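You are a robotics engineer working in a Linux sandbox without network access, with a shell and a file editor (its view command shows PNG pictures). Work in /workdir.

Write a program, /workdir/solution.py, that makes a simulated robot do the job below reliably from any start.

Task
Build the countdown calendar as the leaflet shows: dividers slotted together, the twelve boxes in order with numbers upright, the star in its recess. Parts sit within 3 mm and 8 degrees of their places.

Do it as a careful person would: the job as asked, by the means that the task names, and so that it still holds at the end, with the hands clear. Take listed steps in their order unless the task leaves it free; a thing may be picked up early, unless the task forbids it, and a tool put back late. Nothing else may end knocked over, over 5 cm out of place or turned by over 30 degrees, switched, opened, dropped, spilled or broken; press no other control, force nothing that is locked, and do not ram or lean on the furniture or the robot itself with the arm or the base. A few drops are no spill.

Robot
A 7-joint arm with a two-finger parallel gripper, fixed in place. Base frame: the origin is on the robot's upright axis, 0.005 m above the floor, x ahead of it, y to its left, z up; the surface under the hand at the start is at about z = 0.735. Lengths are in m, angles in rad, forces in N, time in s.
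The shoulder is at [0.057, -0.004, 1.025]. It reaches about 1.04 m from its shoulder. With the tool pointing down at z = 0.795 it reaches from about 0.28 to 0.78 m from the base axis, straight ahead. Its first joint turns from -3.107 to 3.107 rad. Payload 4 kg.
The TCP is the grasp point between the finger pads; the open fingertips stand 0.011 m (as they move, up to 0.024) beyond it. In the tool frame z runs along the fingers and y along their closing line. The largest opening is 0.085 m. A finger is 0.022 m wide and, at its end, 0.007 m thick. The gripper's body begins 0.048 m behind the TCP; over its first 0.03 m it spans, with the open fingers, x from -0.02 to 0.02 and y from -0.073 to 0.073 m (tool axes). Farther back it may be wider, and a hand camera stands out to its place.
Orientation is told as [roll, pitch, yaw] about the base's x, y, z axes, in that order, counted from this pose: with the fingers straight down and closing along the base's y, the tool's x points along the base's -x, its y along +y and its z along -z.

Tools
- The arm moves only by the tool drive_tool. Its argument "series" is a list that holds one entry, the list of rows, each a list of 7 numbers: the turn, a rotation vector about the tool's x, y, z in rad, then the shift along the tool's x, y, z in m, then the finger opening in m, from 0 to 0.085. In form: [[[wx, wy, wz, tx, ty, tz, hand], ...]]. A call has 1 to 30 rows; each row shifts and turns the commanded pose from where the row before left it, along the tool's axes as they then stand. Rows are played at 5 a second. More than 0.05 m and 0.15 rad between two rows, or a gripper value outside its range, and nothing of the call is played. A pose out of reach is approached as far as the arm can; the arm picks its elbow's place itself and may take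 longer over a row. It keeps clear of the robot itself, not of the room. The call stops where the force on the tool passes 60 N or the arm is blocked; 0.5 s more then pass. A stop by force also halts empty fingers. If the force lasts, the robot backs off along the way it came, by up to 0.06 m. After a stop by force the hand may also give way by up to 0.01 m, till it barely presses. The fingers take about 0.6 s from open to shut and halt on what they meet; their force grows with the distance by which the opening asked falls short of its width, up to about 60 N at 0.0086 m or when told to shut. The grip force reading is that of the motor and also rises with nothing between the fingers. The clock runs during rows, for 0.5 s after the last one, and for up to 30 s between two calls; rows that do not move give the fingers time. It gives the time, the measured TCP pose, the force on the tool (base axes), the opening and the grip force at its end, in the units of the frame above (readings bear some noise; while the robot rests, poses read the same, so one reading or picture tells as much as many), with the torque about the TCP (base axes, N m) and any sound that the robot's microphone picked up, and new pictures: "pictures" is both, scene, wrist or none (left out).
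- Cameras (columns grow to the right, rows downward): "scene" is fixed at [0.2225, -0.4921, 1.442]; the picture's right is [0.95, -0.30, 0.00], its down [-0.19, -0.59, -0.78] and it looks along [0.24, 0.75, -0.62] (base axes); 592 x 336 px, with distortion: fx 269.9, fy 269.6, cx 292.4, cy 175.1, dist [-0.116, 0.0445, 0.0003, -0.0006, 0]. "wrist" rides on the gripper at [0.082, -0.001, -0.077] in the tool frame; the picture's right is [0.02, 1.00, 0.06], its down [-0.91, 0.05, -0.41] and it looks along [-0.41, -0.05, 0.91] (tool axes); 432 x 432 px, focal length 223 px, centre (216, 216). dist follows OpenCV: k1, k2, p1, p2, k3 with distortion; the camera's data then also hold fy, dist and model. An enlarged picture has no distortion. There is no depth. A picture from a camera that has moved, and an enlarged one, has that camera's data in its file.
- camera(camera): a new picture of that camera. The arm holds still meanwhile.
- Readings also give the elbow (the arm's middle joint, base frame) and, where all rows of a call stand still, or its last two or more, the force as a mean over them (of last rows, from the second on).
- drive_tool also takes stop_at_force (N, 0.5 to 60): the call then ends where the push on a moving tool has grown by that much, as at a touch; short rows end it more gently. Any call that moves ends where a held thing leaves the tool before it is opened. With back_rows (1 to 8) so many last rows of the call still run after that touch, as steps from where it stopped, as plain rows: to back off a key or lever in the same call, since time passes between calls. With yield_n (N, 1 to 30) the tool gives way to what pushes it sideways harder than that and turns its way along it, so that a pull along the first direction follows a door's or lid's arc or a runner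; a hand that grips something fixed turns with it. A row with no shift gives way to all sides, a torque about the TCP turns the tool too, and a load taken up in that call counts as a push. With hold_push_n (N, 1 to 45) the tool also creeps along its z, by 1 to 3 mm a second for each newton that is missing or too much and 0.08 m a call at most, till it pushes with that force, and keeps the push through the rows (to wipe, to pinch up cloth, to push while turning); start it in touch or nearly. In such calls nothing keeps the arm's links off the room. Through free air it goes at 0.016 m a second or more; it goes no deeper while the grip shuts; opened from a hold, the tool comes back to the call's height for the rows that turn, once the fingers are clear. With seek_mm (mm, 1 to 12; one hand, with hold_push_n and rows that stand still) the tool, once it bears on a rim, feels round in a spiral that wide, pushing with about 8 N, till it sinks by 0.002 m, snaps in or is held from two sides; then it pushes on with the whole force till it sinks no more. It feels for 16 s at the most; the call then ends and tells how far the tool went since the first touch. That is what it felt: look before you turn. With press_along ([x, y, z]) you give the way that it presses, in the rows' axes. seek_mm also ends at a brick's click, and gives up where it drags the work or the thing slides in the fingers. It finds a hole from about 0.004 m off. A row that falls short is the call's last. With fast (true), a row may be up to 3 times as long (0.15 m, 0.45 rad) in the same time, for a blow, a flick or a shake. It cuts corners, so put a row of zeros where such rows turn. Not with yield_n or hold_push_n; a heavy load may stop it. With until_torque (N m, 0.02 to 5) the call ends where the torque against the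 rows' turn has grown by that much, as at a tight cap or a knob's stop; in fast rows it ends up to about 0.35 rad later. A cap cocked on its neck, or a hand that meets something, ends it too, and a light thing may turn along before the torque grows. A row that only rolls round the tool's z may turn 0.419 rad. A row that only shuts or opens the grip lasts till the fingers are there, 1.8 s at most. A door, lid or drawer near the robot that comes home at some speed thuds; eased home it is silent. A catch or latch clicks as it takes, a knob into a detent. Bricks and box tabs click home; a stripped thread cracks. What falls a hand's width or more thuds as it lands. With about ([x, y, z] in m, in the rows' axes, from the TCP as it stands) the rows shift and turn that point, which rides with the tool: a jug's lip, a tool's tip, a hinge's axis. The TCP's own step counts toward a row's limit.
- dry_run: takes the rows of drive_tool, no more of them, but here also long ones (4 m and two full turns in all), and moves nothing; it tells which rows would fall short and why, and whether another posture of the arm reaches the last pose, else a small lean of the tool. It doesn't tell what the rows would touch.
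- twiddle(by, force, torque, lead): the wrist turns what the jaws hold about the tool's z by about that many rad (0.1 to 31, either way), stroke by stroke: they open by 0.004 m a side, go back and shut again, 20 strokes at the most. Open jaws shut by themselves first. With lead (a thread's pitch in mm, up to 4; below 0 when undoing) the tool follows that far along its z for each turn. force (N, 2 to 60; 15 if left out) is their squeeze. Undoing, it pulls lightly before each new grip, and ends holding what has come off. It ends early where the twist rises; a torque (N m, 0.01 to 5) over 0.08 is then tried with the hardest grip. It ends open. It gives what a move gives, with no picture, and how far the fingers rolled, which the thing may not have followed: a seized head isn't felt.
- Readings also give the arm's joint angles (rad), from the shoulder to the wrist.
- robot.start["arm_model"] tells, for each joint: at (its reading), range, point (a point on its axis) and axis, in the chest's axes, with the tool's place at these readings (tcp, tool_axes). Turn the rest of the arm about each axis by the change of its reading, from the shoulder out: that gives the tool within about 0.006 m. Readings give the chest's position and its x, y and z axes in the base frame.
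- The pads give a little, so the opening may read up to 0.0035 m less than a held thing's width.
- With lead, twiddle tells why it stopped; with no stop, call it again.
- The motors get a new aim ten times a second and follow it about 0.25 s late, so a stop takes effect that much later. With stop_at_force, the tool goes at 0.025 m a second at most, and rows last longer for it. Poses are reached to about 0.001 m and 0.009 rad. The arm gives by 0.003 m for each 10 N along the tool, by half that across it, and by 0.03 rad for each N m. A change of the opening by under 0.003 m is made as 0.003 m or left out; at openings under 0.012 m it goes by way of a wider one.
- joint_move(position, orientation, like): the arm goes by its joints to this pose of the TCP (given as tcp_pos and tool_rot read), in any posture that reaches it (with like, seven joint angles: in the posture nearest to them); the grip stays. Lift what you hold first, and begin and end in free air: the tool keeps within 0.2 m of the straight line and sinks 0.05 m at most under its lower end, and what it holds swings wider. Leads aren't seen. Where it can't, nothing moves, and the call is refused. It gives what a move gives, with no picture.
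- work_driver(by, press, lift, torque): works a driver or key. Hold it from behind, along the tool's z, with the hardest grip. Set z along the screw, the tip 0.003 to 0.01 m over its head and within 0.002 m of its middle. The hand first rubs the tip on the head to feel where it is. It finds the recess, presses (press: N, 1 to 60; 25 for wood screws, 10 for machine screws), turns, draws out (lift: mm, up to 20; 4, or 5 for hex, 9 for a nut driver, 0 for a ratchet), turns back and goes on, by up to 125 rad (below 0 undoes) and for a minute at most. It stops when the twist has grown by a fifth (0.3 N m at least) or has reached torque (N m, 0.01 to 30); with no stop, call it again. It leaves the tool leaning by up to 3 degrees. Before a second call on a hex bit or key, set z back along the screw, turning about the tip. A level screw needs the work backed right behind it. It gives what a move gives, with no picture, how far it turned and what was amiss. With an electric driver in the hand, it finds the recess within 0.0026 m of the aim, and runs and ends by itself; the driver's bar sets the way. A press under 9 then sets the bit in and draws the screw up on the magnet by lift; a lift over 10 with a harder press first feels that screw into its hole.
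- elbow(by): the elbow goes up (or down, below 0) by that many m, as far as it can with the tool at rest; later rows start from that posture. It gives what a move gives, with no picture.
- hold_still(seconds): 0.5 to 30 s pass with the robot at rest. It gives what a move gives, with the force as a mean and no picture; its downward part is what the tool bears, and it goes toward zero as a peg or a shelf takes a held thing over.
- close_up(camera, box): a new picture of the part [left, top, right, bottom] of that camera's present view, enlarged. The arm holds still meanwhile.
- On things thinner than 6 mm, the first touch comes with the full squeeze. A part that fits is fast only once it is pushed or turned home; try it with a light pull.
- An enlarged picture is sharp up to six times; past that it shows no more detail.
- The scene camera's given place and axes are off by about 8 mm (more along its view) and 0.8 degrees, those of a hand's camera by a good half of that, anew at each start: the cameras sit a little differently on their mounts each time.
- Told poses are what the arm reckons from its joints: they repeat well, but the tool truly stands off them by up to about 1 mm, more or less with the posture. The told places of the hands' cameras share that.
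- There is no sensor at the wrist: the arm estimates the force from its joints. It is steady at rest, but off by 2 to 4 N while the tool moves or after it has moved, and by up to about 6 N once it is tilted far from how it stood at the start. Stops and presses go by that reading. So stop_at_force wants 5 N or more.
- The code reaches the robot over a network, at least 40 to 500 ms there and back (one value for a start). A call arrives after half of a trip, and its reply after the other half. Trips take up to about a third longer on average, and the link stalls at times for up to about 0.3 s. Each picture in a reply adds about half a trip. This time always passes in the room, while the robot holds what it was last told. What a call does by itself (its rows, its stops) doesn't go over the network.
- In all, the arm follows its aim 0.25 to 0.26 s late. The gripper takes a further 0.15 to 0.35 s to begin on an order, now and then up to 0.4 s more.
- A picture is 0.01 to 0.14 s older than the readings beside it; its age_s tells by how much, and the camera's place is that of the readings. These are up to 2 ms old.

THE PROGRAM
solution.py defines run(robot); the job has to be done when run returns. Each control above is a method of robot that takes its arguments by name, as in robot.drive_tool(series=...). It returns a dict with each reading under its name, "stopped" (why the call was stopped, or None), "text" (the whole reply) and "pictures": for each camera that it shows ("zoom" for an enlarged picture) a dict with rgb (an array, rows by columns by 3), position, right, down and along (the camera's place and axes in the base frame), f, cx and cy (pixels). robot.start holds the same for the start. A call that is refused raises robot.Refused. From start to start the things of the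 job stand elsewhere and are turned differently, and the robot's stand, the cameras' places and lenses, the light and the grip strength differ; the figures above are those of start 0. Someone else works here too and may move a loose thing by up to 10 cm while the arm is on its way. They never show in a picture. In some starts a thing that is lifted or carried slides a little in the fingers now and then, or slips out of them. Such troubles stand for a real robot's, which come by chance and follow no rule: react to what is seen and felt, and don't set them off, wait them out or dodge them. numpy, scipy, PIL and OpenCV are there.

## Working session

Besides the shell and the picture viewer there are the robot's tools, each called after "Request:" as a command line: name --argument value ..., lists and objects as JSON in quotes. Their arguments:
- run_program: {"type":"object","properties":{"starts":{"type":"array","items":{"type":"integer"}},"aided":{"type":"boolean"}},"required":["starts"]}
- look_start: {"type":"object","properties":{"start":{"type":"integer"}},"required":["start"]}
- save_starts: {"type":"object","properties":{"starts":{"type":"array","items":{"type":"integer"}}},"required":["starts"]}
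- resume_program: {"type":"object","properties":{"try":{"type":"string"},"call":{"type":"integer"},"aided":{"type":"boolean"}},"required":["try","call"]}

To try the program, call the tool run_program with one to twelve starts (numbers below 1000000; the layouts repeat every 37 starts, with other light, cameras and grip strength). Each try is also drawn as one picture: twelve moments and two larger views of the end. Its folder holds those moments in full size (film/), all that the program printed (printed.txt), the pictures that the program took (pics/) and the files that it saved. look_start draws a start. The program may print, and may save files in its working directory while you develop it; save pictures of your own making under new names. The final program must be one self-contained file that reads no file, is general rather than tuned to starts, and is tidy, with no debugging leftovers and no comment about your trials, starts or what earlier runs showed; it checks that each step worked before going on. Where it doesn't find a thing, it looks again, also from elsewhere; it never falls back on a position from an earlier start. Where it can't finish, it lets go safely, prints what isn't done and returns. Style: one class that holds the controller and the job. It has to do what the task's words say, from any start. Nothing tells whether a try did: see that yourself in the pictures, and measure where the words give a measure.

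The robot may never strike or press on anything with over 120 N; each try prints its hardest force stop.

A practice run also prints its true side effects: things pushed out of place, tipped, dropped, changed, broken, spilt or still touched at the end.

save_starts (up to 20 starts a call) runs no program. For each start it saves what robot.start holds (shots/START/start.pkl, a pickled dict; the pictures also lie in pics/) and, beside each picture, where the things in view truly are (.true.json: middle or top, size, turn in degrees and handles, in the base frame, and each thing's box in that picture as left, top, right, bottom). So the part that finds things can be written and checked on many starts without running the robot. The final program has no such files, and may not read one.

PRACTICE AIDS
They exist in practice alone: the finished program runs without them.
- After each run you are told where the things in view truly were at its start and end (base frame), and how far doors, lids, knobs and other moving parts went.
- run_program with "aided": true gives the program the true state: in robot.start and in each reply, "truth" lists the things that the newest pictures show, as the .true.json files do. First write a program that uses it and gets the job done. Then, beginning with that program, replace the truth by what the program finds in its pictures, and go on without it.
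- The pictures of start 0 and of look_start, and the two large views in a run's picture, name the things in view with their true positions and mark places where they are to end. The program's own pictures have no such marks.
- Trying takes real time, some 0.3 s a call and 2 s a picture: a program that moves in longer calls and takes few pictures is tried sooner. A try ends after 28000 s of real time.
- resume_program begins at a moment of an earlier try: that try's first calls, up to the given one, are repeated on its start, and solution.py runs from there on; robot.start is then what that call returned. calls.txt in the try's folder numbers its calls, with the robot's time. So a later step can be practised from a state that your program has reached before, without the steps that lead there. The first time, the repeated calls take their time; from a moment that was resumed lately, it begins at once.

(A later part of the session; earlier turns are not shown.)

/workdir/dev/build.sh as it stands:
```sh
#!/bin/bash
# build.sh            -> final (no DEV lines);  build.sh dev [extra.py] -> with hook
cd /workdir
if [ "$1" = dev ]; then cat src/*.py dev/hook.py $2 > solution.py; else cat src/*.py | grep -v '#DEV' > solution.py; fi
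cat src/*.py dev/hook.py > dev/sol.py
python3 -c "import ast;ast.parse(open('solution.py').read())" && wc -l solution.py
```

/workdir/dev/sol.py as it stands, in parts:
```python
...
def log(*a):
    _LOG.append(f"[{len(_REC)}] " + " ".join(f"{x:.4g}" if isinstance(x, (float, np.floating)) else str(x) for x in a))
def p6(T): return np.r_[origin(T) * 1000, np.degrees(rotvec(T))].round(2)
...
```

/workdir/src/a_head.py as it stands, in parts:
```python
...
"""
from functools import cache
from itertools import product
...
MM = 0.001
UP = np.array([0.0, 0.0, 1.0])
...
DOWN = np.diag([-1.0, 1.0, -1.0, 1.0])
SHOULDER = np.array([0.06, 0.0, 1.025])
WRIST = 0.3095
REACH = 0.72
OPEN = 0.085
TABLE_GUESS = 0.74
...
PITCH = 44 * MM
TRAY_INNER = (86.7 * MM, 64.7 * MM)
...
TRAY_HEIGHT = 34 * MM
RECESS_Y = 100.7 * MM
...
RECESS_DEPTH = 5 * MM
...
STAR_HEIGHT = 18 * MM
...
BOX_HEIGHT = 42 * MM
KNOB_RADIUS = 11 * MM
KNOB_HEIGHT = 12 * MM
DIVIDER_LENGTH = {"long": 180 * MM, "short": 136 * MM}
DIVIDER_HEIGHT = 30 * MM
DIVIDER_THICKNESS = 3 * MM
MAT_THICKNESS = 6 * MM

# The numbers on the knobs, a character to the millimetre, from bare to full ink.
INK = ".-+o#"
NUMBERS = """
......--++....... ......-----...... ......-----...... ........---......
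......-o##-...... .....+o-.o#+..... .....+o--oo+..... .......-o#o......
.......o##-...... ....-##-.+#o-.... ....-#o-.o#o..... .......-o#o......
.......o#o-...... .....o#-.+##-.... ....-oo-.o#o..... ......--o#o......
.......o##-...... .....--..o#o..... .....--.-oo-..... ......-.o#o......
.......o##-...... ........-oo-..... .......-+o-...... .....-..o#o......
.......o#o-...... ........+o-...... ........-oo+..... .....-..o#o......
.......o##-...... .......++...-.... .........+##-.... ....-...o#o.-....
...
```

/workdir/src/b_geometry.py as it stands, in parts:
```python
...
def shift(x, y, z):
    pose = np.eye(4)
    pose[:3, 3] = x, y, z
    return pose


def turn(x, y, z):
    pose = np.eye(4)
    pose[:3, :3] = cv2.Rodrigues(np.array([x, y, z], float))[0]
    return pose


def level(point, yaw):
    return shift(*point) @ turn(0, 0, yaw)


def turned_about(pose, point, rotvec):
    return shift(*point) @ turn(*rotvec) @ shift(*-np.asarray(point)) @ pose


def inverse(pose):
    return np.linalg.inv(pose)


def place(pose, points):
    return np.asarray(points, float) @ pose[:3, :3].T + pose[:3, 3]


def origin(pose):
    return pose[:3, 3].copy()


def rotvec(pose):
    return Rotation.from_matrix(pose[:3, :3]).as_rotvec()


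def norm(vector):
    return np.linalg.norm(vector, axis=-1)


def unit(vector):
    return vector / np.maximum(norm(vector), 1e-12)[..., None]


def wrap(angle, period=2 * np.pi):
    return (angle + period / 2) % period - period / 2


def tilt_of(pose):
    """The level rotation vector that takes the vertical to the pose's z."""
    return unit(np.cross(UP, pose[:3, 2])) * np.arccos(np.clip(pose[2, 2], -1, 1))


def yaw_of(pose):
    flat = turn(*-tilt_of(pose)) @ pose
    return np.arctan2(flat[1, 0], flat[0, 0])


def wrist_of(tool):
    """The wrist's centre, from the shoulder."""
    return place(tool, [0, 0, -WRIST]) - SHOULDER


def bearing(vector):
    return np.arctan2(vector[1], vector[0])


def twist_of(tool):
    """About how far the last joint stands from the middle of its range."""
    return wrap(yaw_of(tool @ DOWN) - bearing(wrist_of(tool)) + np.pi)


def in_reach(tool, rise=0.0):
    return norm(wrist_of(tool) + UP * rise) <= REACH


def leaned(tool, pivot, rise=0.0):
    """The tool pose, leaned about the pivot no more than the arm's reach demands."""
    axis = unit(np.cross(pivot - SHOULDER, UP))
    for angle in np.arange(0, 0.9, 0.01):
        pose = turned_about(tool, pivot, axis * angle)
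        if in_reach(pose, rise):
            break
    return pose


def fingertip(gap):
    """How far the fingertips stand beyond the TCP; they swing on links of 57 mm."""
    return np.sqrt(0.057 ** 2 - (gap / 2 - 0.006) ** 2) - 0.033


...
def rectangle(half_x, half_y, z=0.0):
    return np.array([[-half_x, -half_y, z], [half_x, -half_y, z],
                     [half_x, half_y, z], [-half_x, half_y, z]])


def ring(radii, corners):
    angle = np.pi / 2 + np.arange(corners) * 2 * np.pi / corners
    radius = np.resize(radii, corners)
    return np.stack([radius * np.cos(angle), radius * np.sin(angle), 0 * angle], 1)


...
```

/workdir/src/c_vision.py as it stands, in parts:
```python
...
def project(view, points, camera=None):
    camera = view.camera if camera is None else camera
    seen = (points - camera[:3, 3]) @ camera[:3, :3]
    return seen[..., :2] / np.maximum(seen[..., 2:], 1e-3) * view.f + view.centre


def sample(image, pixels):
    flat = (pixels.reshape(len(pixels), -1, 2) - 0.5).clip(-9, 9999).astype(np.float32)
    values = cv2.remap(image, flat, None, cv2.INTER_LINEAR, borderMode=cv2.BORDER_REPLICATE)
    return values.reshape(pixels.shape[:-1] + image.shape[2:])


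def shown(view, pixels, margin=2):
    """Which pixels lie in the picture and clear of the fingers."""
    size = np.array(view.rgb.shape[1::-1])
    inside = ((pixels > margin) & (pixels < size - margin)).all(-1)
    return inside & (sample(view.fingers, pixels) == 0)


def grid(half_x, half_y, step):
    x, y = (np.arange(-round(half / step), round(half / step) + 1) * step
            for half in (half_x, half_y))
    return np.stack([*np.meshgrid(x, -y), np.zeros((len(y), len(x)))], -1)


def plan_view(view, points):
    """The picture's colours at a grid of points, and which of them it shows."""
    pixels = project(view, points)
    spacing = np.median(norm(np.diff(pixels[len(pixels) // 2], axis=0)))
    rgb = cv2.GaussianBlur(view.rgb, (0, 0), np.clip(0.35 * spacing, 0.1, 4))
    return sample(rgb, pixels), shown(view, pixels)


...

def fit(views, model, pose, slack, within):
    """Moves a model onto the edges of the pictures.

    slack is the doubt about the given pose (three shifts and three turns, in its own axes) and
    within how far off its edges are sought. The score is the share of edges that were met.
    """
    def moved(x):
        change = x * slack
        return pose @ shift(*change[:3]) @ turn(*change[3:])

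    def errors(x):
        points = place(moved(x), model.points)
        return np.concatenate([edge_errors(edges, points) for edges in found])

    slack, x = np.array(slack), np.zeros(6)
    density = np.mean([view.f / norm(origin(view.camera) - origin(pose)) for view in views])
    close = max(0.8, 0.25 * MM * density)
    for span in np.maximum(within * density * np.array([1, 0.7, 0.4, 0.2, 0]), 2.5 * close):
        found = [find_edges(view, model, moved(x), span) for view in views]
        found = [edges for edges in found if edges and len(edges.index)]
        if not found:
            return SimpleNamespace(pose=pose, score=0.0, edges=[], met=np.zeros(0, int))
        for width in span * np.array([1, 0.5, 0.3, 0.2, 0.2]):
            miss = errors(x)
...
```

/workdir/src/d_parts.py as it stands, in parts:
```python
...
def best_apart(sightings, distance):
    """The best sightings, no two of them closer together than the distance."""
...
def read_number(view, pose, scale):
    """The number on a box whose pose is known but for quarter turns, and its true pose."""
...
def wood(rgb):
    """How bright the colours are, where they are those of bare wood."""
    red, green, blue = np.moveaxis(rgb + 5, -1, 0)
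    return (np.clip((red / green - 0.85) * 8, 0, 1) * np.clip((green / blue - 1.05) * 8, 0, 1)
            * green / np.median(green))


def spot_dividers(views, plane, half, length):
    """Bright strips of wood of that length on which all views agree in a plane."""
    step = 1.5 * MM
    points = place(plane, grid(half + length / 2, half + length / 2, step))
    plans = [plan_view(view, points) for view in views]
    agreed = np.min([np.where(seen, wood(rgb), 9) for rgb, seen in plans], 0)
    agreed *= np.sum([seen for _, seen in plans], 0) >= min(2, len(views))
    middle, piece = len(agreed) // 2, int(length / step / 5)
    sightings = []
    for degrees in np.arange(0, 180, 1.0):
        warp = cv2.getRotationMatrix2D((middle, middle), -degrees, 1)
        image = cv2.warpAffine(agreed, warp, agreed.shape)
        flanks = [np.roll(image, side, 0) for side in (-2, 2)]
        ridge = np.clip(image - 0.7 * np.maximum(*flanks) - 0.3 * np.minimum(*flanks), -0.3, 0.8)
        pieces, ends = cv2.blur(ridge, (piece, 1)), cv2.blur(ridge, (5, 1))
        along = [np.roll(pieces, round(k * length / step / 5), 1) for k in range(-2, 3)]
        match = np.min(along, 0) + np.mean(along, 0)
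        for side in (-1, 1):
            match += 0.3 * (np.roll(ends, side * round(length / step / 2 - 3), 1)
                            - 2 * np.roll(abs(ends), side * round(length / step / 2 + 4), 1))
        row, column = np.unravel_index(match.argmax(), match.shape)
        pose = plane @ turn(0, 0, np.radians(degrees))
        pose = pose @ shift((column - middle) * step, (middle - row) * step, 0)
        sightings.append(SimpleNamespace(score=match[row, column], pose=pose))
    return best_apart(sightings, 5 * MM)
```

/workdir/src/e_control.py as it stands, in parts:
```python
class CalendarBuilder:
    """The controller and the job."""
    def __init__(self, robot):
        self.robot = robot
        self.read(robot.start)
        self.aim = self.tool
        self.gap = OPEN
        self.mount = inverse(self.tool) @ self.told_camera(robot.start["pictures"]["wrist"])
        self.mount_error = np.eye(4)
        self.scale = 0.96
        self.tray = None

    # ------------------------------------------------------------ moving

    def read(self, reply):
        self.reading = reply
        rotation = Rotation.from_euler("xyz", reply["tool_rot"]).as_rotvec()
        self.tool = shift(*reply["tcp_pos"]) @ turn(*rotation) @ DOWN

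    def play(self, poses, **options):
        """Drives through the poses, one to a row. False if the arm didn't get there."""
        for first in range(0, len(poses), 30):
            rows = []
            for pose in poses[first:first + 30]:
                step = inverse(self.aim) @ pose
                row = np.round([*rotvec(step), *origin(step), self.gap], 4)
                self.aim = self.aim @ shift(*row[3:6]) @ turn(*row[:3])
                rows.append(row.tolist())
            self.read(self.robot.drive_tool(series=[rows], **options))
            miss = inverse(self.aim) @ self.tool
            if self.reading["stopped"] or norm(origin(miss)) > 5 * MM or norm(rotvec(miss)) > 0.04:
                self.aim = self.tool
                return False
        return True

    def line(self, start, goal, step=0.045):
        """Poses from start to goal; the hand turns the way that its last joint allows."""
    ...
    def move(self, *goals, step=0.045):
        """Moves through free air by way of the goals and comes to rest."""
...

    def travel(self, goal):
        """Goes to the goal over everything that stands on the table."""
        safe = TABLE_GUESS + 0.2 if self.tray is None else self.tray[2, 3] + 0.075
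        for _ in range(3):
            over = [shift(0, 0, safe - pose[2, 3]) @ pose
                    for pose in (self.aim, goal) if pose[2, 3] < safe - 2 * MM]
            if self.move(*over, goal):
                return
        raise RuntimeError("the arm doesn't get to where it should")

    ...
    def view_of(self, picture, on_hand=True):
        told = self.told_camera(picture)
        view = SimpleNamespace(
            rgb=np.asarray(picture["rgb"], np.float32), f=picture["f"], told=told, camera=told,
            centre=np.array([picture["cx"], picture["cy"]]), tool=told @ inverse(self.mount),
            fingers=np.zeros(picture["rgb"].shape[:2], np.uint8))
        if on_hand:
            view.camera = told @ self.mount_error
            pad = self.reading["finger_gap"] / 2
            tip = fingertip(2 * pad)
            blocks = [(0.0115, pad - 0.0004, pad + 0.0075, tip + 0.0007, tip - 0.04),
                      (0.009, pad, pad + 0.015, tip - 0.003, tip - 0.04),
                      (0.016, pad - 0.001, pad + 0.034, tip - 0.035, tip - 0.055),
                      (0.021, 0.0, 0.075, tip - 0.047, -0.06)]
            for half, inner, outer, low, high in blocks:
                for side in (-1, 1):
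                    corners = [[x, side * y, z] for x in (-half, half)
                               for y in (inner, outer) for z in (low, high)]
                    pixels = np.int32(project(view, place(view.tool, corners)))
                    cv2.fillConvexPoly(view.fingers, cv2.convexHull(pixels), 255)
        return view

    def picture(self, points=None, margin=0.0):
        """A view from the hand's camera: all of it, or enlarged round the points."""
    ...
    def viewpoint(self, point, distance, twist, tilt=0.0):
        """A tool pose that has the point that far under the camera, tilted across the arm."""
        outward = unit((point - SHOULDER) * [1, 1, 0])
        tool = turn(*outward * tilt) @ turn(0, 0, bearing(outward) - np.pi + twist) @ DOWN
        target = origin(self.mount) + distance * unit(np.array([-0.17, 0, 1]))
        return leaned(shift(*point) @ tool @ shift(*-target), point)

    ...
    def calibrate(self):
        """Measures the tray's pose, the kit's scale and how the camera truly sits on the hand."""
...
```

```bash
cd /workdir
python3 - <<'E'
s=open('src/c_vision.py').read()
s=s.replace('''    spacing = np.median(norm(np.diff(pixels[len(pixels) // 2], axis=0)))
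    rgb = cv2.GaussianBlur(view.rgb, (0, 0), np.clip(0.35 * spacing, 0.1, 4))
    return sample(rgb, pixels), shown(view, pixels)
''','''    seen = shown(view, pixels)
    spacing = np.median(np.append(norm(np.diff(pixels, axis=1))[seen[:, 1:]], 1))
    return sample(cv2.GaussianBlur(view.rgb, (0, 0), np.clip(0.35 * spacing, 0.1, 4)), pixels), seen
''')
s=s.replace('''def fit(views, model, pose, slack, within):''','''def fit(views, model, pose, slack, within, frame=None):''')
s=s.replace('''    slack is the doubt about the given pose (three shifts and three turns, in its own axes) and
    within how far off its edges are sought. The score is the share of edges that were met.
''','''    slack is the doubt about the given pose (three shifts and three turns, in its own axes or in
    those of frame) and within how far off its edges are sought. The score is the share of the
    edges that were met.
''')
s=s.replace('''        return pose @ shift(*change[:3]) @ turn(*change[3:])
''','''        return frame @ shift(*change[:3]) @ turn(*change[3:]) @ inverse(frame) @ pose
''')
s=s.replace('''    slack, x = np.array(slack), np.zeros(6)
''','''    frame = pose if frame is None else frame
    slack, x = np.array(slack), np.zeros(6)
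''')
open('src/c_vision.py','w').write(s)

s=open('src/d_parts.py').read()
a=s.index("def spot_dividers")
s=s[:a]+'''def spot_dividers(views, plane, half, length, angles):
    """Bright strips of wood of that length, on which all views agree in a plane."""
    step = 1.5 * MM
    points = place(plane, grid(half + length / 2, half + length / 2, step))
    plans = [plan_view(view, points) for view in views]
    agreed = np.min([np.where(seen, wood(rgb), 9) for rgb, seen in plans], 0)
    agreed *= np.sum([seen for _, seen in plans], 0) >= min(2, len(views))
    middle, piece = len(agreed) // 2, length / step / 5
    sightings = []
    for degrees in angles:
        warp = cv2.getRotationMatrix2D((middle, middle), -degrees, 1)
        image = cv2.warpAffine(agreed, warp, agreed.shape)
        flanks = [np.roll(image, side, 0) for side in (-2, 2)]
        ridge = np.clip(image - 0.7 * np.maximum(*flanks) - 0.3 * np.minimum(*flanks), -0.2, 0.5)
        pieces, beyond = cv2.blur(ridge, (int(piece), 1)), cv2.blur(ridge.clip(0), (5, 1))
        along = [np.roll(pieces, round(k * piece), 1) for k in range(-2, 3)]
        match = np.min(along, 0) + np.mean(along, 0)
        for side in (-1, 1):
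            match -= 0.4 * np.roll(beyond, side * round(2.5 * piece + 3), 1)
        peaks = (match > 0.15) & (match == cv2.dilate(match, np.ones((5, 41))))
        for row, column in np.argwhere(peaks):
            pose = turn(0, 0, np.radians(degrees)) @ shift(
                (column - middle) * step, (middle - row) * step, 0)
            sightings.append(SimpleNamespace(score=match[row, column], pose=plane @ pose))
    return best_apart(sightings, 6 * MM)

'''
s=s.replace("* green / np.median(green))","* green / 200)")
open('src/d_parts.py','w').write(s)

s=open('src/b_geometry.py').read()
s=s.replace('''def in_reach(tool, rise=0.0):
    return norm(wrist_of(tool) + UP * rise) <= REACH


def leaned(tool, pivot, rise=0.0):
    """The tool pose, leaned about the pivot no more than the arm's reach demands."""
    axis = unit(np.cross(pivot - SHOULDER, UP))
    for angle in np.arange(0, 0.9, 0.01):
        pose = turned_about(tool, pivot, axis * angle)
        if in_reach(pose, rise):
            break
    return pose
''','''def leaned(tool, pivot, reach=EASY_REACH):
    """The tool pose, leaned about the pivot no more than the arm's reach demands."""
    axis = unit(np.cross(wrist_of(tool), UP))
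    for angle in np.arange(0, 0.9, 0.01):
        pose = turned_about(tool, pivot, axis * angle)
        if norm(wrist_of(pose)) <= reach:
            break
    return pose
''')
s=s.replace('''def turned_about''','''def raised(pose, height):
    return shift(0, 0, height) @ pose


def turned_about''',1)
open('src/b_geometry.py','w').write(s)

s=open('src/a_head.py').read()
s=s.replace("REACH = 0.72\n","EASY_REACH = 0.72\nFULL_REACH = 0.726\n")
s=s.replace("MAT_THICKNESS = 6 * MM\n",'''MAT_THICKNESS = 6 * MM

# For each kind of part: its height, how deep it sits in the tray, how many turns of it look
# alike, how wide it is between the fingers and how far they reach down its sides.
Kind = namedtuple("Kind", "height sunk symmetry width bite")
KINDS = {
    "long": Kind(DIVIDER_HEIGHT, DIVIDER_HEIGHT, 2, DIVIDER_THICKNESS, 15 * MM),
    "short": Kind(DIVIDER_HEIGHT, DIVIDER_HEIGHT, 2, DIVIDER_THICKNESS, 15 * MM),
    "box": Kind(BOX_HEIGHT, BOX_HEIGHT - KNOB_HEIGHT, 1, 2 * KNOB_RADIUS, 10.5 * MM),
    "star": Kind(STAR_HEIGHT, RECESS_DEPTH, 5, 39.2 * MM, 10.5 * MM),
}
''').replace("from functools","from collections import namedtuple\nfrom functools")
open('src/a_head.py','w').write(s)

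s=open('src/e_control.py').read()
s=s.replace('''        self.tray = None
''','''        self.tray = None
        self.loose = []
        self.held = None
''',1)
s=s.replace('''self.tray[2, 3] + 0.075
        for _ in range(3):
            over = [shift(0, 0, safe - pose[2, 3]) @ pose
                    for pose in (self.aim, goal) if pose[2, 3] < safe - 2 * MM]
            if self.move(*over, goal):
''','''self.tray[2, 3] + 0.078
        for _ in range(3):
            over = [raised(pose, safe - pose[2, 3])
                    for pose in (self.aim, goal) if pose[2, 3] < safe - 2 * MM]
            if self.move(*[leaned(pose, origin(pose), FULL_REACH) for pose in over], goal):
''')
s=s.replace('''            if self.reading["stopped"] or norm(origin(miss)) > 5 * MM or norm(rotvec(miss)) > 0.04:
                self.aim = self.tool
                return False
        return True
''','''            short = norm(origin(miss)) > 5 * MM or norm(rotvec(miss)) > 0.04
            short = short or bool(self.reading["stopped"])
            if short:
                self.aim = self.tool
            if self.held and self.reading["finger_gap"] < self.held.least_gap:
                self.held = None
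                raise RuntimeError("it slipped out of the fingers")
            if short:
                return False
        return True
''')
s=s.replace('''    def travel(self, goal):''','''    def ease(self, goal, force=8):
        """Moves slowly towards the goal. False if something was in the way."""
        return self.play(self.line(self.aim, goal, 4 * MM) + [goal], stop_at_force=force)

    def travel(self, goal):''')
s=s.replace('''                    cv2.fillConvexPoly(view.fingers, cv2.convexHull(pixels), 255)
''','''                    cv2.fillConvexPoly(view.fingers, cv2.convexHull(pixels), 255)
''')
s=s.replace('''                    pixels = np.int32(project(view, place(view.tool, corners)))
                    cv2.fillConvexPoly(view.fingers, cv2.convexHull(pixels), 255)
''','''                    hide(view, place(view.tool, corners))
''')
open('src/e_control.py','w').write(s)
s=open('src/c_vision.py').read()
s=s.replace('''def grid(''','''def hide(view, points):
    """Marks what lies behind a body with these corners as not shown."""
    cv2.fillConvexPoly(view.fingers, cv2.convexHull(np.int32(project(view, points))), 255)


def grid(''')
open('src/c_vision.py','w').write(s)
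E
cat > src/f_find.py <<'E'

    def check_tray(self):
        """Measures the tray's pose anew from where the hand stands."""
        view = self.picture(place(self.tray, self.models["tray"].points), 0.01)
        if self.held:
            hide(view, place(view.tool @ self.held.pose, self.models[self.held.kind].points))
        slack = [MM, MM, 0.3 * MM, 0.001, 0.001, 0.005]
        found = fit([view], self.models["tray"], self.tray, slack, 2 * MM)
        log("tray", found.score, len(found.met), p6(inverse(self.tray) @ found.pose))  #DEV
        if found.score < 0.5:
            raise RuntimeError("the tray isn't where it was")
        return found.pose

    # ------------------------------------------------------------ finding the parts

    def measure(self, kind, views, guess):
        """The part that the views show at about that pose, or None."""
        views = [view for view in views if shown(view, project(view, origin(guess)[None]))[0]]
        if not views:
            return None
        slack = {"box": [0.002, 0.002, 0.004, 0.1, 0.1, 0.1],
                 "star": [0.002, 0.002, 0.004, 0.05, 0.05, 0.1]}.get(
                     kind, [0.003, 0.001, 0.001, 0.01, 0.01, 0.02])
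        found = fit(views, self.models[kind], guess, slack, (2 if kind in DIVIDER_LENGTH else 4) * MM)
        part = SimpleNamespace(kind=kind, number=0, pose=found.pose, score=found.score)
        if kind == "box":
            reading = max((read_number(view, found.pose, self.scale) for view in views),
                          key=lambda one: one.score)
            part.number, part.pose = reading.number, reading.pose
            if reading.score < 0.88:
                return None
        return part if part.score > 0.55 else None

    def spot(self, kind, views, plane, half, angles=range(180)):
        """The parts of a kind whose tops lie in a plane, no farther than half from its middle."""
        if kind in DIVIDER_LENGTH:
            sightings = spot_dividers(views, plane, half, DIVIDER_LENGTH[kind] * self.scale, angles)
            parts = [self.measure(kind, views, one.pose) for one in sightings[:12]]
        else:
            spotter = spot_boxes if kind == "box" else spot_star
            parts = [self.measure(kind, [view], one.pose) for view in views
                     for one in spotter(view, plane, half, self.scale) if one.score > 0.75]
        return [part for part in parts if part]

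    def survey(self, round_):
        """Looks over the whole table, from other places in each round, and lists the parts."""
        aside, back = [(0, 0), (0.09, -0.12), (-0.09, 0.08)][round_ % 3]
        self.gap = OPEN
        ground = raised(self.tray, -TRAY_HEIGHT * self.scale)
        columns = aside + 0.19 * np.arange(-2, 3)
        stations = [(x, -0.06, (-0.11, 0.1)) for x in columns]
        stations += [(x, 0.16, (0.08,)) for x in columns[::-1]]
        views, parts = [], []
        for x, y, rows in stations:
            point = place(self.tray, [x, y + max(back, -0.03 if y < 0 else back / 2), 0])
            twist = wrap(yaw_of(self.tray) - bearing(point - SHOULDER) + np.pi)
            self.travel(self.viewpoint(point, 0.3, twist))
            for row in rows:
                middle = ground @ shift(x, row + back, 0)
                views.append(self.picture(place(middle, rectangle(0.12, 0.13, 0.03))))
                for kind in ("box", "star"):
                    plane = raised(middle, KINDS[kind].height * self.scale)
                    parts += self.spot(kind, views[-1:], plane, 0.17)
        self.loose = best_apart(parts, 25 * MM)
        dividers = [part for kind in DIVIDER_LENGTH for drop in (0, MAT_THICKNESS)
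                    for part in self.spot(kind, views,
                                          raised(ground, DIVIDER_HEIGHT * self.scale - drop), 0.4)]
        for part in sorted(dividers, key=lambda one: -one.score * len(self.models[one.kind].points)):
            if all(abs(place(inverse(other.pose), origin(part.pose))[:2] / [0.1, 0.007]).max() > 1
                   for other in self.loose if other.kind in DIVIDER_LENGTH):
                self.loose.append(part)
        for part in self.loose: log("loose", part.kind, part.number, part.score, p6(inverse(ground) @ part.pose))  #DEV

    def look_at(self, kind, guess):
        """The part of that kind close to the guess, in a new picture, or None."""
        view = self.picture(place(guess, self.models[kind].points), 10 * MM)
        parts = self.spot(kind, [view], guess, 15 * MM, range(-3, 4))
        parts = [part for part in parts if norm(origin(part.pose) - origin(guess)) < 8 * MM]
        part = min(parts, key=lambda one: norm(origin(one.pose) - origin(guess)), default=None)
        log("look", kind, part and (part.number, round(part.score, 2), p6(inverse(guess) @ part.pose)))  #DEV
        return part
E
cat > src/g_job.py <<'E'

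    # ------------------------------------------------------------ taking a part

    def opening(self, kind):
        return KINDS[kind].width * self.scale + 8 * MM

    def grips(self, part):
        """Ways to hold a part: where on its top, which way round, and what speaks against it."""
        if part.kind == "box":
            return [(turn(0, 0, yaw), 1.0, 0.0) for yaw in np.radians(range(0, 360, 15))]
        if part.kind == "star":
            return [(turn(0, 0, yaw) @ level([0, 2.4 * MM * self.scale, 0], flip), 1.0, 0.0)
                    for yaw in np.radians(range(0, 360, 72)) for flip in (0, np.pi)]
        end = DIVIDER_LENGTH[part.kind] * self.scale / 2 - 16 * MM
        return [(level([share * end, 0, 0], flip) @ turn(0, pitch, 0), bite,
                 (share != 0 or pitch != 0 or bite < 1) + abs(share) / 4 + abs(pitch) + 1 - bite)
                for flip, share, pitch, bite in product(
                    (0, np.pi), (0, -0.5, 0.5, -1, 1), (0, -0.15, -0.3, -0.5), (1.0, 0.45))
                if bite == 1 or pitch == 0]

    def crowding(self, tool, gap, obstacles):
        """By how many millimetres the open fingers come too near to the obstacles."""
        x, y, z = place(inverse(tool), obstacles).T
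        behind = fingertip(gap) - z
        outer = gap / 2 + np.interp(behind, [4 * MM, 7 * MM], [7 * MM, 13 * MM])
        clearance = np.max([abs(x) - 11 * MM, abs(y) - outer, -behind], 0).min()
        return max(0.0, 1.5 - clearance / MM)

    def hold_for(self, pose, target, symmetry):
        """Of the target's turns, the one that suits the arm best for a part so held, and its cost."""
        def strain(turned):
            tool = raised(turned, 0.04) @ inverse(pose)
            twist = abs(twist_of(tool))
            inward = -tool[:2, 2] @ unit(wrist_of(tool)[:2])
            return (0.1 * twist ** 2 + 10 * max(0, twist - 2.5) + 10 * max(0, inward - 0.15)
                    + 300 * max(0, norm(wrist_of(tool)) - EASY_REACH))

        turns = [target @ turn(0, 0, 2 * np.pi * k / symmetry) for k in range(symmetry)]
        best = min(turns, key=strain)
        return best, strain(best)

    def plan_grasp(self, part, target):
        """The best tool pose for taking the part to the target."""
        kind, gap = KINDS[part.kind], self.opening(part.kind)
        obstacles = np.concatenate(
            [place(self.tray, self.models["tray"].points)]
            + [place(other.pose, self.models[other.kind].points) for other in self.loose])
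        options = []
        for grip, bite, cost in self.grips(part):
            depth = kind.bite * bite * self.scale
            centre = part.pose @ shift(0, 0, -depth / 2) @ grip
            upright = centre @ shift(0, 0, fingertip(kind.width * self.scale) - depth / 2) @ DOWN
            tool = leaned(upright, origin(centre), FULL_REACH)
            tips = rectangle(11 * MM, kind.width / 2 + 7 * MM, fingertip(kind.width * self.scale))
            dip = -depth - place(inverse(part.pose) @ tool, tips)[:, 2].min()
            tool = tool @ shift(0, 0, -dip)
            twist = abs(twist_of(tool))
            camera = place(inverse(self.tray) @ tool, [0.1, 0, -0.08])
            cost += 0.1 * twist ** 2 + 10 * max(0, twist - 2.5) + 20 * max(0, camera[1] - 0.19)
            cost += 25 * abs(rotvec(inverse(upright) @ tool)[0]) + self.crowding(tool, gap, obstacles)
            cost += min(2, self.hold_for(inverse(tool) @ part.pose, target, kind.symmetry)[1])
            options.append((cost, tool))
        cost, tool = min(options, key=lambda option: option[0])
        log("grasp", cost, twist_of(tool), p6(inverse(part.pose) @ tool @ DOWN), self.crowding(tool, gap, obstacles))  #DEV
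        return tool

    def take(self, part, target):
        """Looks at the part from close by, grips it and lifts it a little."""
        kind = KINDS[part.kind]
        self.gap = OPEN
        hover = self.plan_grasp(part, target) @ shift(0, 0, -0.055)
        self.travel(leaned(hover, origin(part.pose), FULL_REACH))
        seen = self.look_at(part.kind, part.pose)
        if not seen or seen.number != part.number:
            raise RuntimeError("it isn't where it was seen")
        grasp = self.plan_grasp(seen, target)
        self.gap = self.opening(part.kind)
        self.move(leaned(grasp @ shift(0, 0, -0.05), origin(part.pose), FULL_REACH))
        if not (self.move(grasp @ shift(0, 0, -0.03)) and self.ease(grasp)):
            raise RuntimeError("something is in the fingers' way")
        width = kind.width * self.scale
        gap = self.grip(width - 9 * MM)
        log("gripped", gap, width, self.reading["grasp_force"], self.reading["force"], p6(inverse(grasp) @ self.tool))  #DEV
        least_gap = max(width - 5 * MM, 1.2 * MM)
        if not least_gap < gap < width + 4 * MM:
            raise RuntimeError("the fingers missed it")
        pose = inverse(self.tool) @ seen.pose
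        centre = np.array([0, 0, fingertip(gap) - kind.bite / 2])
        roll = np.arctan2(pose[1, 2], -pose[2, 2])
        pose = turned_about(pose, centre, [-roll, 0, 0])
        pose[1, 3] = (inverse(grasp) @ seen.pose)[1, 3] if part.kind == "star" else 0
        self.held = SimpleNamespace(kind=part.kind, number=part.number, pose=pose,
                                    least_gap=least_gap)
        self.move(raised(self.aim, 12 * MM), step=5 * MM)

    def check_hold(self):
        """Measures how the part sits in the fingers."""
        held, model = self.held, self.models[self.held.kind]
        view = self.picture(place(self.tool @ held.pose, model.points), 8 * MM)
        slack = [2 * MM, 0.5 * MM, MM, 0.01, 0.03, 0.03]
        found = fit([view], model, view.tool @ held.pose, slack, 3 * MM,
                    view.tool @ shift(0, 0, 18 * MM))
        pose = inverse(view.tool) @ found.pose
        log("hold", found.score, len(found.met), (origin(pose) - origin(held.pose)) * 1000, np.degrees(rotvec(pose @ inverse(held.pose))), origin(pose) * 1000)  #DEV
        _STATE.setdefault("hold", []).append((len(_VIEWS) - 1, held.kind, held.pose, pose))  #DEV
        if found.score > 0.5:
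            held.pose = pose

    # ------------------------------------------------------------ placing a part

    def let_go(self):
        kind, self.held = self.held.kind, None
        self.grip(self.opening(kind))
        self.move(self.aim @ shift(0, 0, -0.025), step=0.012)

    def settle(self, goal, tolerance):
        """Goes to the goal until the hand's turn about the vertical is right."""
        for _ in range(8):
            self.move(goal @ turn(0, 0, 0.02), goal)
            if abs(rotvec(inverse(goal) @ self.tool)[2]) < tolerance:
                return

    def feel_in(self, start):
        """Presses lightly from a pose in touch and feels round until the part sinks."""
        along = (start @ self.held.pose)[:3, 0]
        across = np.cross(UP, along)
        if self.held.kind in DIVIDER_LENGTH:
            path = [(0, 0), (0, 1.1), (0, -1.1), (1, -1.3), (1, 1.3), (-1, 1.3), (-1, -1.3),
                    (0, -2.2), (0, 2.2)]
        else:
            path = [(0, 0), *ring(1.3, 7)[:, :2], *ring(2.2, 10)[:, :2]]
        for x, y in path:
            pose = shift(*(x * along + y * across - 2 * UP) * MM) @ start
            self.play([pose] * 2)
            log("feel", round(x, 1), round(y, 1), (origin(self.tool) - origin(pose)) * 1000, self.reading["force"], self.reading["wrist_torque"])  #DEV
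            if self.tool[2, 3] - pose[2, 3] < 0.8 * MM:
                return True
        return False

    def insert(self, goal):
        """Brings the held part from just over its place down to the goal."""
        touch = raised(goal, KINDS[self.held.kind].sunk * self.scale)
        self.settle(raised(touch, 2 * MM), 0.002 if self.held.kind in DIVIDER_LENGTH else 0.005)
        for _ in range(4):
            if not self.feel_in(touch):
                return False
            self.ease(raised(self.aim, goal[2, 3] - self.aim[2, 3]), force=10)
            log("sunk", (origin(self.tool) - origin(goal)) * 1000, self.reading["force"])  #DEV
            if self.tool[2, 3] - goal[2, 3] < 2 * MM:
                return True
            touch = shift(*origin(self.tool) - origin(goal)) @ goal
        return False

    def put(self, spot):
        """Puts the held part into its place."""
        kind = KINDS[self.held.kind]
        target = self.hold_for(self.held.pose, self.tray @ spot, kind.symmetry)[0]
        spot = inverse(self.tray) @ target
        clear = kind.sunk * self.scale + 16 * MM
        self.travel(raised(target, clear) @ inverse(self.held.pose))
        for _ in range(3):
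            self.check_hold()
            goal = self.check_tray() @ spot @ inverse(self.held.pose)
            if self.insert(goal):
                self.let_go()
                return
            self.move(raised(self.aim, goal[2, 3] + clear - self.aim[2, 3]), step=0.01)
        raise RuntimeError("it doesn't go in")

    def set_down(self, spot):
        """Stands the held part on top of the tray, where it can be taken afresh."""
        held, kind = self.held, KINDS[self.held.kind]
        symmetry = 4 if held.kind == "box" else kind.symmetry
        if held.kind in DIVIDER_LENGTH:
            spot = shift(0, -(TRAY_INNER[1] + 6 * MM) * self.scale, 0)
        else:
            spot = spot @ turn(0, 0, np.pi / symmetry)
        target = self.hold_for(held.pose, self.tray @ raised(spot, kind.sunk * self.scale), symmetry)[0]
        self.travel(raised(target, 16 * MM) @ inverse(held.pose))
        self.check_hold()
        goal = target @ inverse(held.pose)
        self.move(raised(goal, 8 * MM))
        self.ease(raised(goal, -0.5 * MM), force=6)
        self.let_go()
        return SimpleNamespace(kind=held.kind, number=held.number, pose=target)

    def held_well(self, spot):
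        kind, pose = KINDS[self.held.kind], self.held.pose
        bite = fingertip(kind.width) - pose[2, 3]
        return (norm(tilt_of(DOWN @ pose)) < 0.1 and abs(pose[0, 3]) < 6 * MM
                and bite > 0.55 * kind.bite
                and self.hold_for(pose, self.tray @ spot, kind.symmetry)[1] < 2.5)

    # ------------------------------------------------------------ the job

    def steps(self):
        """The leaflet's steps: each part's kind and number, and its place in the tray."""
        def spot(x, y, z, yaw=0.0):
            return level(np.array([x, y, z]) * self.scale, yaw)

        return ([("long", 0, spot(0, y * PITCH, 0)) for y in (0.5, -0.5)]
                + [("short", 0, spot(x * PITCH, 0, 0, np.pi / 2)) for x in (0, -1, 1)]
                + [("box", n + 1, spot((n % 4 - 1.5) * PITCH, (1 - n // 4) * PITCH, KNOB_HEIGHT))
                   for n in range(12)]
                + [("star", 0, spot(0, RECESS_Y, STAR_HEIGHT - RECESS_DEPTH))])

    def build_in(self, kind, number, spot):
        parts = [part for part in self.loose if (part.kind, part.number) == (kind, number)
                 and abs(place(inverse(self.tray), origin(part.pose))[:2] / TRAY_INNER).max() > 1]
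        if not parts:
            raise RuntimeError("it is nowhere to be seen")
        part = min(parts, key=lambda one: norm(origin(one.pose) - SHOULDER))
        self.loose = [other for other in self.loose if other is not part]
        self.take(part, self.tray @ spot)
        if not self.held_well(spot):
            self.take(self.set_down(spot), self.tray @ spot)
        self.put(spot)
        self.gap = OPEN
        self.move(raised(self.aim, 0.03))
        self.look_at(kind, self.tray @ spot)

    def run(self):
        self.calibrate()
        self.survey(0)
        failures = 0
        for kind, number, spot in self.steps():
            for attempt in range(2):
                try:
                    log("=====", kind, number)  #DEV
                    self.build_in(kind, number, spot)
                    break
                except RuntimeError as trouble:
                    print(kind, number, trouble)
                    log("TROUBLE", trouble)  #DEV
                    failures += 1
                    if failures > 3:
                        return
                    if self.held:
                        self.set_down(spot)
                    self.move(raised(self.aim, 0.03))
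                    if attempt == 0:
                        self.survey(0)


def run(robot):
    CalendarBuilder(robot).run()
E
dev/build.sh dev
```

```text
1090 solution.py
```

Request:
run_program --starts '[5,8,15]'

```text
start 5: the program ran to its end; ended at 651 s after 361 calls; force stops 0; side effects: count box broken; count box broken; count box broken; count box broken; count box broken; count box broken; picture: runs/011_start5/film.png
truly, at the start (base frame, m): long divider middle [0.221, 0.568, 0.755], turned 147.0 degrees; long divider middle [0.267, 0.601, 0.755], turned 142.0 degrees; short divider middle [0.529, 0.259, 0.755], turned -43.0 degrees; short divider middle [0.57, 0.302, 0.755], turned 137.0 degrees; short divider middle [0.586, 0.321, 0.755], turned 144.0 degrees; green countdown box middle [0.056, 0.556, 0.76], turned -126.0 degrees; white countdown box middle [0.433, 0.155, 0.76], turned 93.0 degrees; gold countdown box middle [0.168, 0.413, 0.76], turned -34.0 degrees; pink countdown box middle [0.248, 0.469, 0.76], turned 152.0 degrees; blue countdown box middle [0.382, 0.203, 0.76], turned 80.0 degrees; red countdown box middle [0.485, 0.105, 0.76], turned 161.0 degrees; teal countdown box middle [0.117, 0.632, 0.76], turned 16.0 degrees; cream countdown box middle [0.214, 0.361, 0.76], turned 131.0 degrees; yellow countdown box middle [0.133, 0.477, 0.76], turned 138.0 degrees; purple countdown box middle [0.594, 0.151, 0.76], turned -73.0 degrees; silver countdown box middle [0.306, 0.289, 0.76], turned -109.0 degrees
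truly, at the end (base frame, m): long divider middle [0.376, 0.408, 0.758], turned 137.0 degrees; long divider middle [0.348, 0.378, 0.758], turned 137.0 degrees; short divider middle [0.362, 0.393, 0.758], turned 47.0 degrees; short divider middle [0.332, 0.421, 0.758], turned -133.0 degrees; short divider middle [0.393, 0.365, 0.758], turned -133.0 degrees; green countdown box middle [0.345, 0.468, 0.764], turned -46.0 degrees; white countdown box middle [0.376, 0.438, 0.764], turned -40.0 degrees; gold countdown box middle [0.405, 0.411, 0.764], turned -40.0 degrees; pink countdown box middle [0.437, 0.381, 0.764], turned -43.0 degrees; blue countdown box middle [0.317, 0.436, 0.764], turned -43.0 degrees; red countdown box middle [0.347, 0.407, 0.764], turned -43.0 degrees; teal countdown box middle [0.379, 0.378, 0.764], turned -45.0 degrees; cream countdown box middle [0.408, 0.35, 0.764], turned -43.0 degrees; yellow countdown box middle [0.289, 0.404, 0.764], turned -39.0 degrees; purple countdown box middle [0.318, 0.377, 0.764], turned -43.0 degrees; silver countdown box middle [0.349, 0.35, 0.764], turned -39.0 degrees

start 8: the program ran to its end; ended at 682 s after 389 calls; force stops 0; side effects: count box broken; count box broken; count box broken; count box broken; count box broken; count box broken; picture: runs/011_start8/film.png
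truly, at the start (base frame, m): long divider middle [0.362, 0.521, 0.753], turned 117.0 degrees; long divider middle [0.397, 0.56, 0.753], turned 135.0 degrees; short divider middle [0.582, 0.172, 0.753], turned 128.0 degrees; short divider middle [0.619, 0.174, 0.753], turned 126.0 degrees; short divider middle [0.635, 0.208, 0.753], turned 120.0 degrees; green countdown box middle [0.244, 0.353, 0.758], turned 36.0 degrees; white countdown box middle [0.201, 0.444, 0.758], turned 50.0 degrees; gold countdown box middle [0.294, 0.459, 0.758], turned -179.0 degrees; pink countdown box middle [0.478, 0.104, 0.758], turned -98.0 degrees; blue countdown box middle [0.544, 0.111, 0.758], turned -137.0 degrees; red countdown box middle [0.14, 0.493, 0.758], turned -71.0 degrees; teal countdown box middle [0.356, 0.654, 0.756], turned 28.0 degrees; cream countdown box middle [0.669, 0.007, 0.753], turned 50.0 degrees; yellow countdown box middle [0.266, 0.289, 0.758], turned 140.0 degrees; purple countdown box middle [0.513, 0.195, 0.758], turned 147.0 degrees; silver countdown box middle [0.4, 0.142, 0.758], turned -81.0 degrees
truly, at the end (base frame, m): long divider middle [0.445, 0.329, 0.756], turned 128.0 degrees; long divider middle [0.413, 0.304, 0.756], turned 128.0 degrees; short divider middle [0.428, 0.317, 0.756], turned -142.0 degrees; short divider middle [0.404, 0.349, 0.756], turned -142.0 degrees; short divider middle [0.454, 0.285, 0.756], turned -142.0 degrees; green countdown box middle [0.424, 0.39, 0.762], turned -52.0 degrees; white countdown box middle [0.449, 0.357, 0.762], turned -52.0 degrees; gold countdown box middle [0.474, 0.326, 0.762], turned -53.0 degrees; pink countdown box middle [0.498, 0.292, 0.762], turned -51.0 degrees; blue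 countdown box middle [0.391, 0.365, 0.762], turned -51.0 degrees; red countdown box middle [0.416, 0.334, 0.762], turned -52.0 degrees; teal countdown box middle [0.44, 0.319, 0.79], turned -29.0 degrees; cream countdown box middle [0.466, 0.269, 0.762], turned -51.0 degrees; yellow countdown box middle [0.359, 0.34, 0.762], turned -54.0 degrees; purple countdown box middle [0.385, 0.308, 0.762], turned -54.0 degrees; silver countdown box middle [0.409, 0.275, 0.762], turned -52.0 degrees
box 7 it isn't where it was seen
box 7 it is nowhere to be seen

start 15: the program ran to its end; ended at 314 s after 241 calls; force stops 0; side effects: count short is still touched; picture: runs/011_start15/film.png
truly, at the start (base frame, m): long divider middle [0.139, 0.594, 0.758], turned 144.0 degrees; long divider middle [0.152, 0.627, 0.758], turned 134.0 degrees; short divider middle [0.493, 0.304, 0.758], turned 144.0 degrees; short divider middle [0.52, 0.34, 0.758], turned 144.0 degrees; short divider middle [0.546, 0.376, 0.758], turned 144.0 degrees; green countdown box middle [0.481, 0.147, 0.764], turned -93.0 degrees; white countdown box middle [0.034, 0.431, 0.764], turned 83.0 degrees; gold countdown box middle [0.459, 0.277, 0.764], turned -151.0 degrees; pink countdown box middle [0.008, 0.606, 0.764], turned 2.0 degrees; blue countdown box middle [0.151, 0.523, 0.764], turned -152.0 degrees; red countdown box middle [0.244, 0.287, 0.764], turned 144.0 degrees; teal countdown box middle [0.203, 0.33, 0.764], turned -22.0 degrees; cream countdown box middle [0.153, 0.462, 0.764], turned 125.0 degrees; yellow countdown box middle [0.401, 0.25, 0.764], turned -118.0 degrees; purple countdown box middle [0.096, 0.572, 0.764], turned -37.0 degrees;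 silver countdown box middle [0.582, 0.181, 0.764], turned 36.0 degrees
truly, at the end (base frame, m): long divider middle [0.132, 0.585, 0.753], turned 144.0 degrees; long divider middle [0.152, 0.626, 0.758], turned 134.0 degrees; short divider middle [0.245, 0.339, 0.756], turned -36.0 degrees; short divider middle [0.294, 0.405, 0.809], turned -126.0 degrees; short divider middle [0.277, 0.39, 0.762], turned -36.0 degrees; green countdown box middle [0.481, 0.146, 0.764], turned -94.0 degrees; white countdown box middle [0.034, 0.43, 0.764], turned 83.0 degrees; gold countdown box middle [0.459, 0.276, 0.764], turned -151.0 degrees; pink countdown box middle [0.008, 0.605, 0.764], turned 2.0 degrees; blue countdown box middle [0.151, 0.523, 0.764], turned -152.0 degrees; teal countdown box middle [0.203, 0.329, 0.764], turned -22.0 degrees; cream countdown box middle [0.153, 0.461, 0.764], turned 125.0 degrees; yellow countdown box middle [0.401, 0.249, 0.764], turned -118.0 degrees; purple countdown box middle [0.096, 0.57, 0.764], turned -36.0 degrees; silver countdown box middle [0.581, 0.18, 0.764], turned 36.0 degrees; brown countdown box middle [0.339, 0.195, 0.764], turned -151.0 degrees
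long 0 it slipped out of the fingers
long 0 it isn't where it was seen
short 0 it doesn't go in
short 0 it doesn't go in
```

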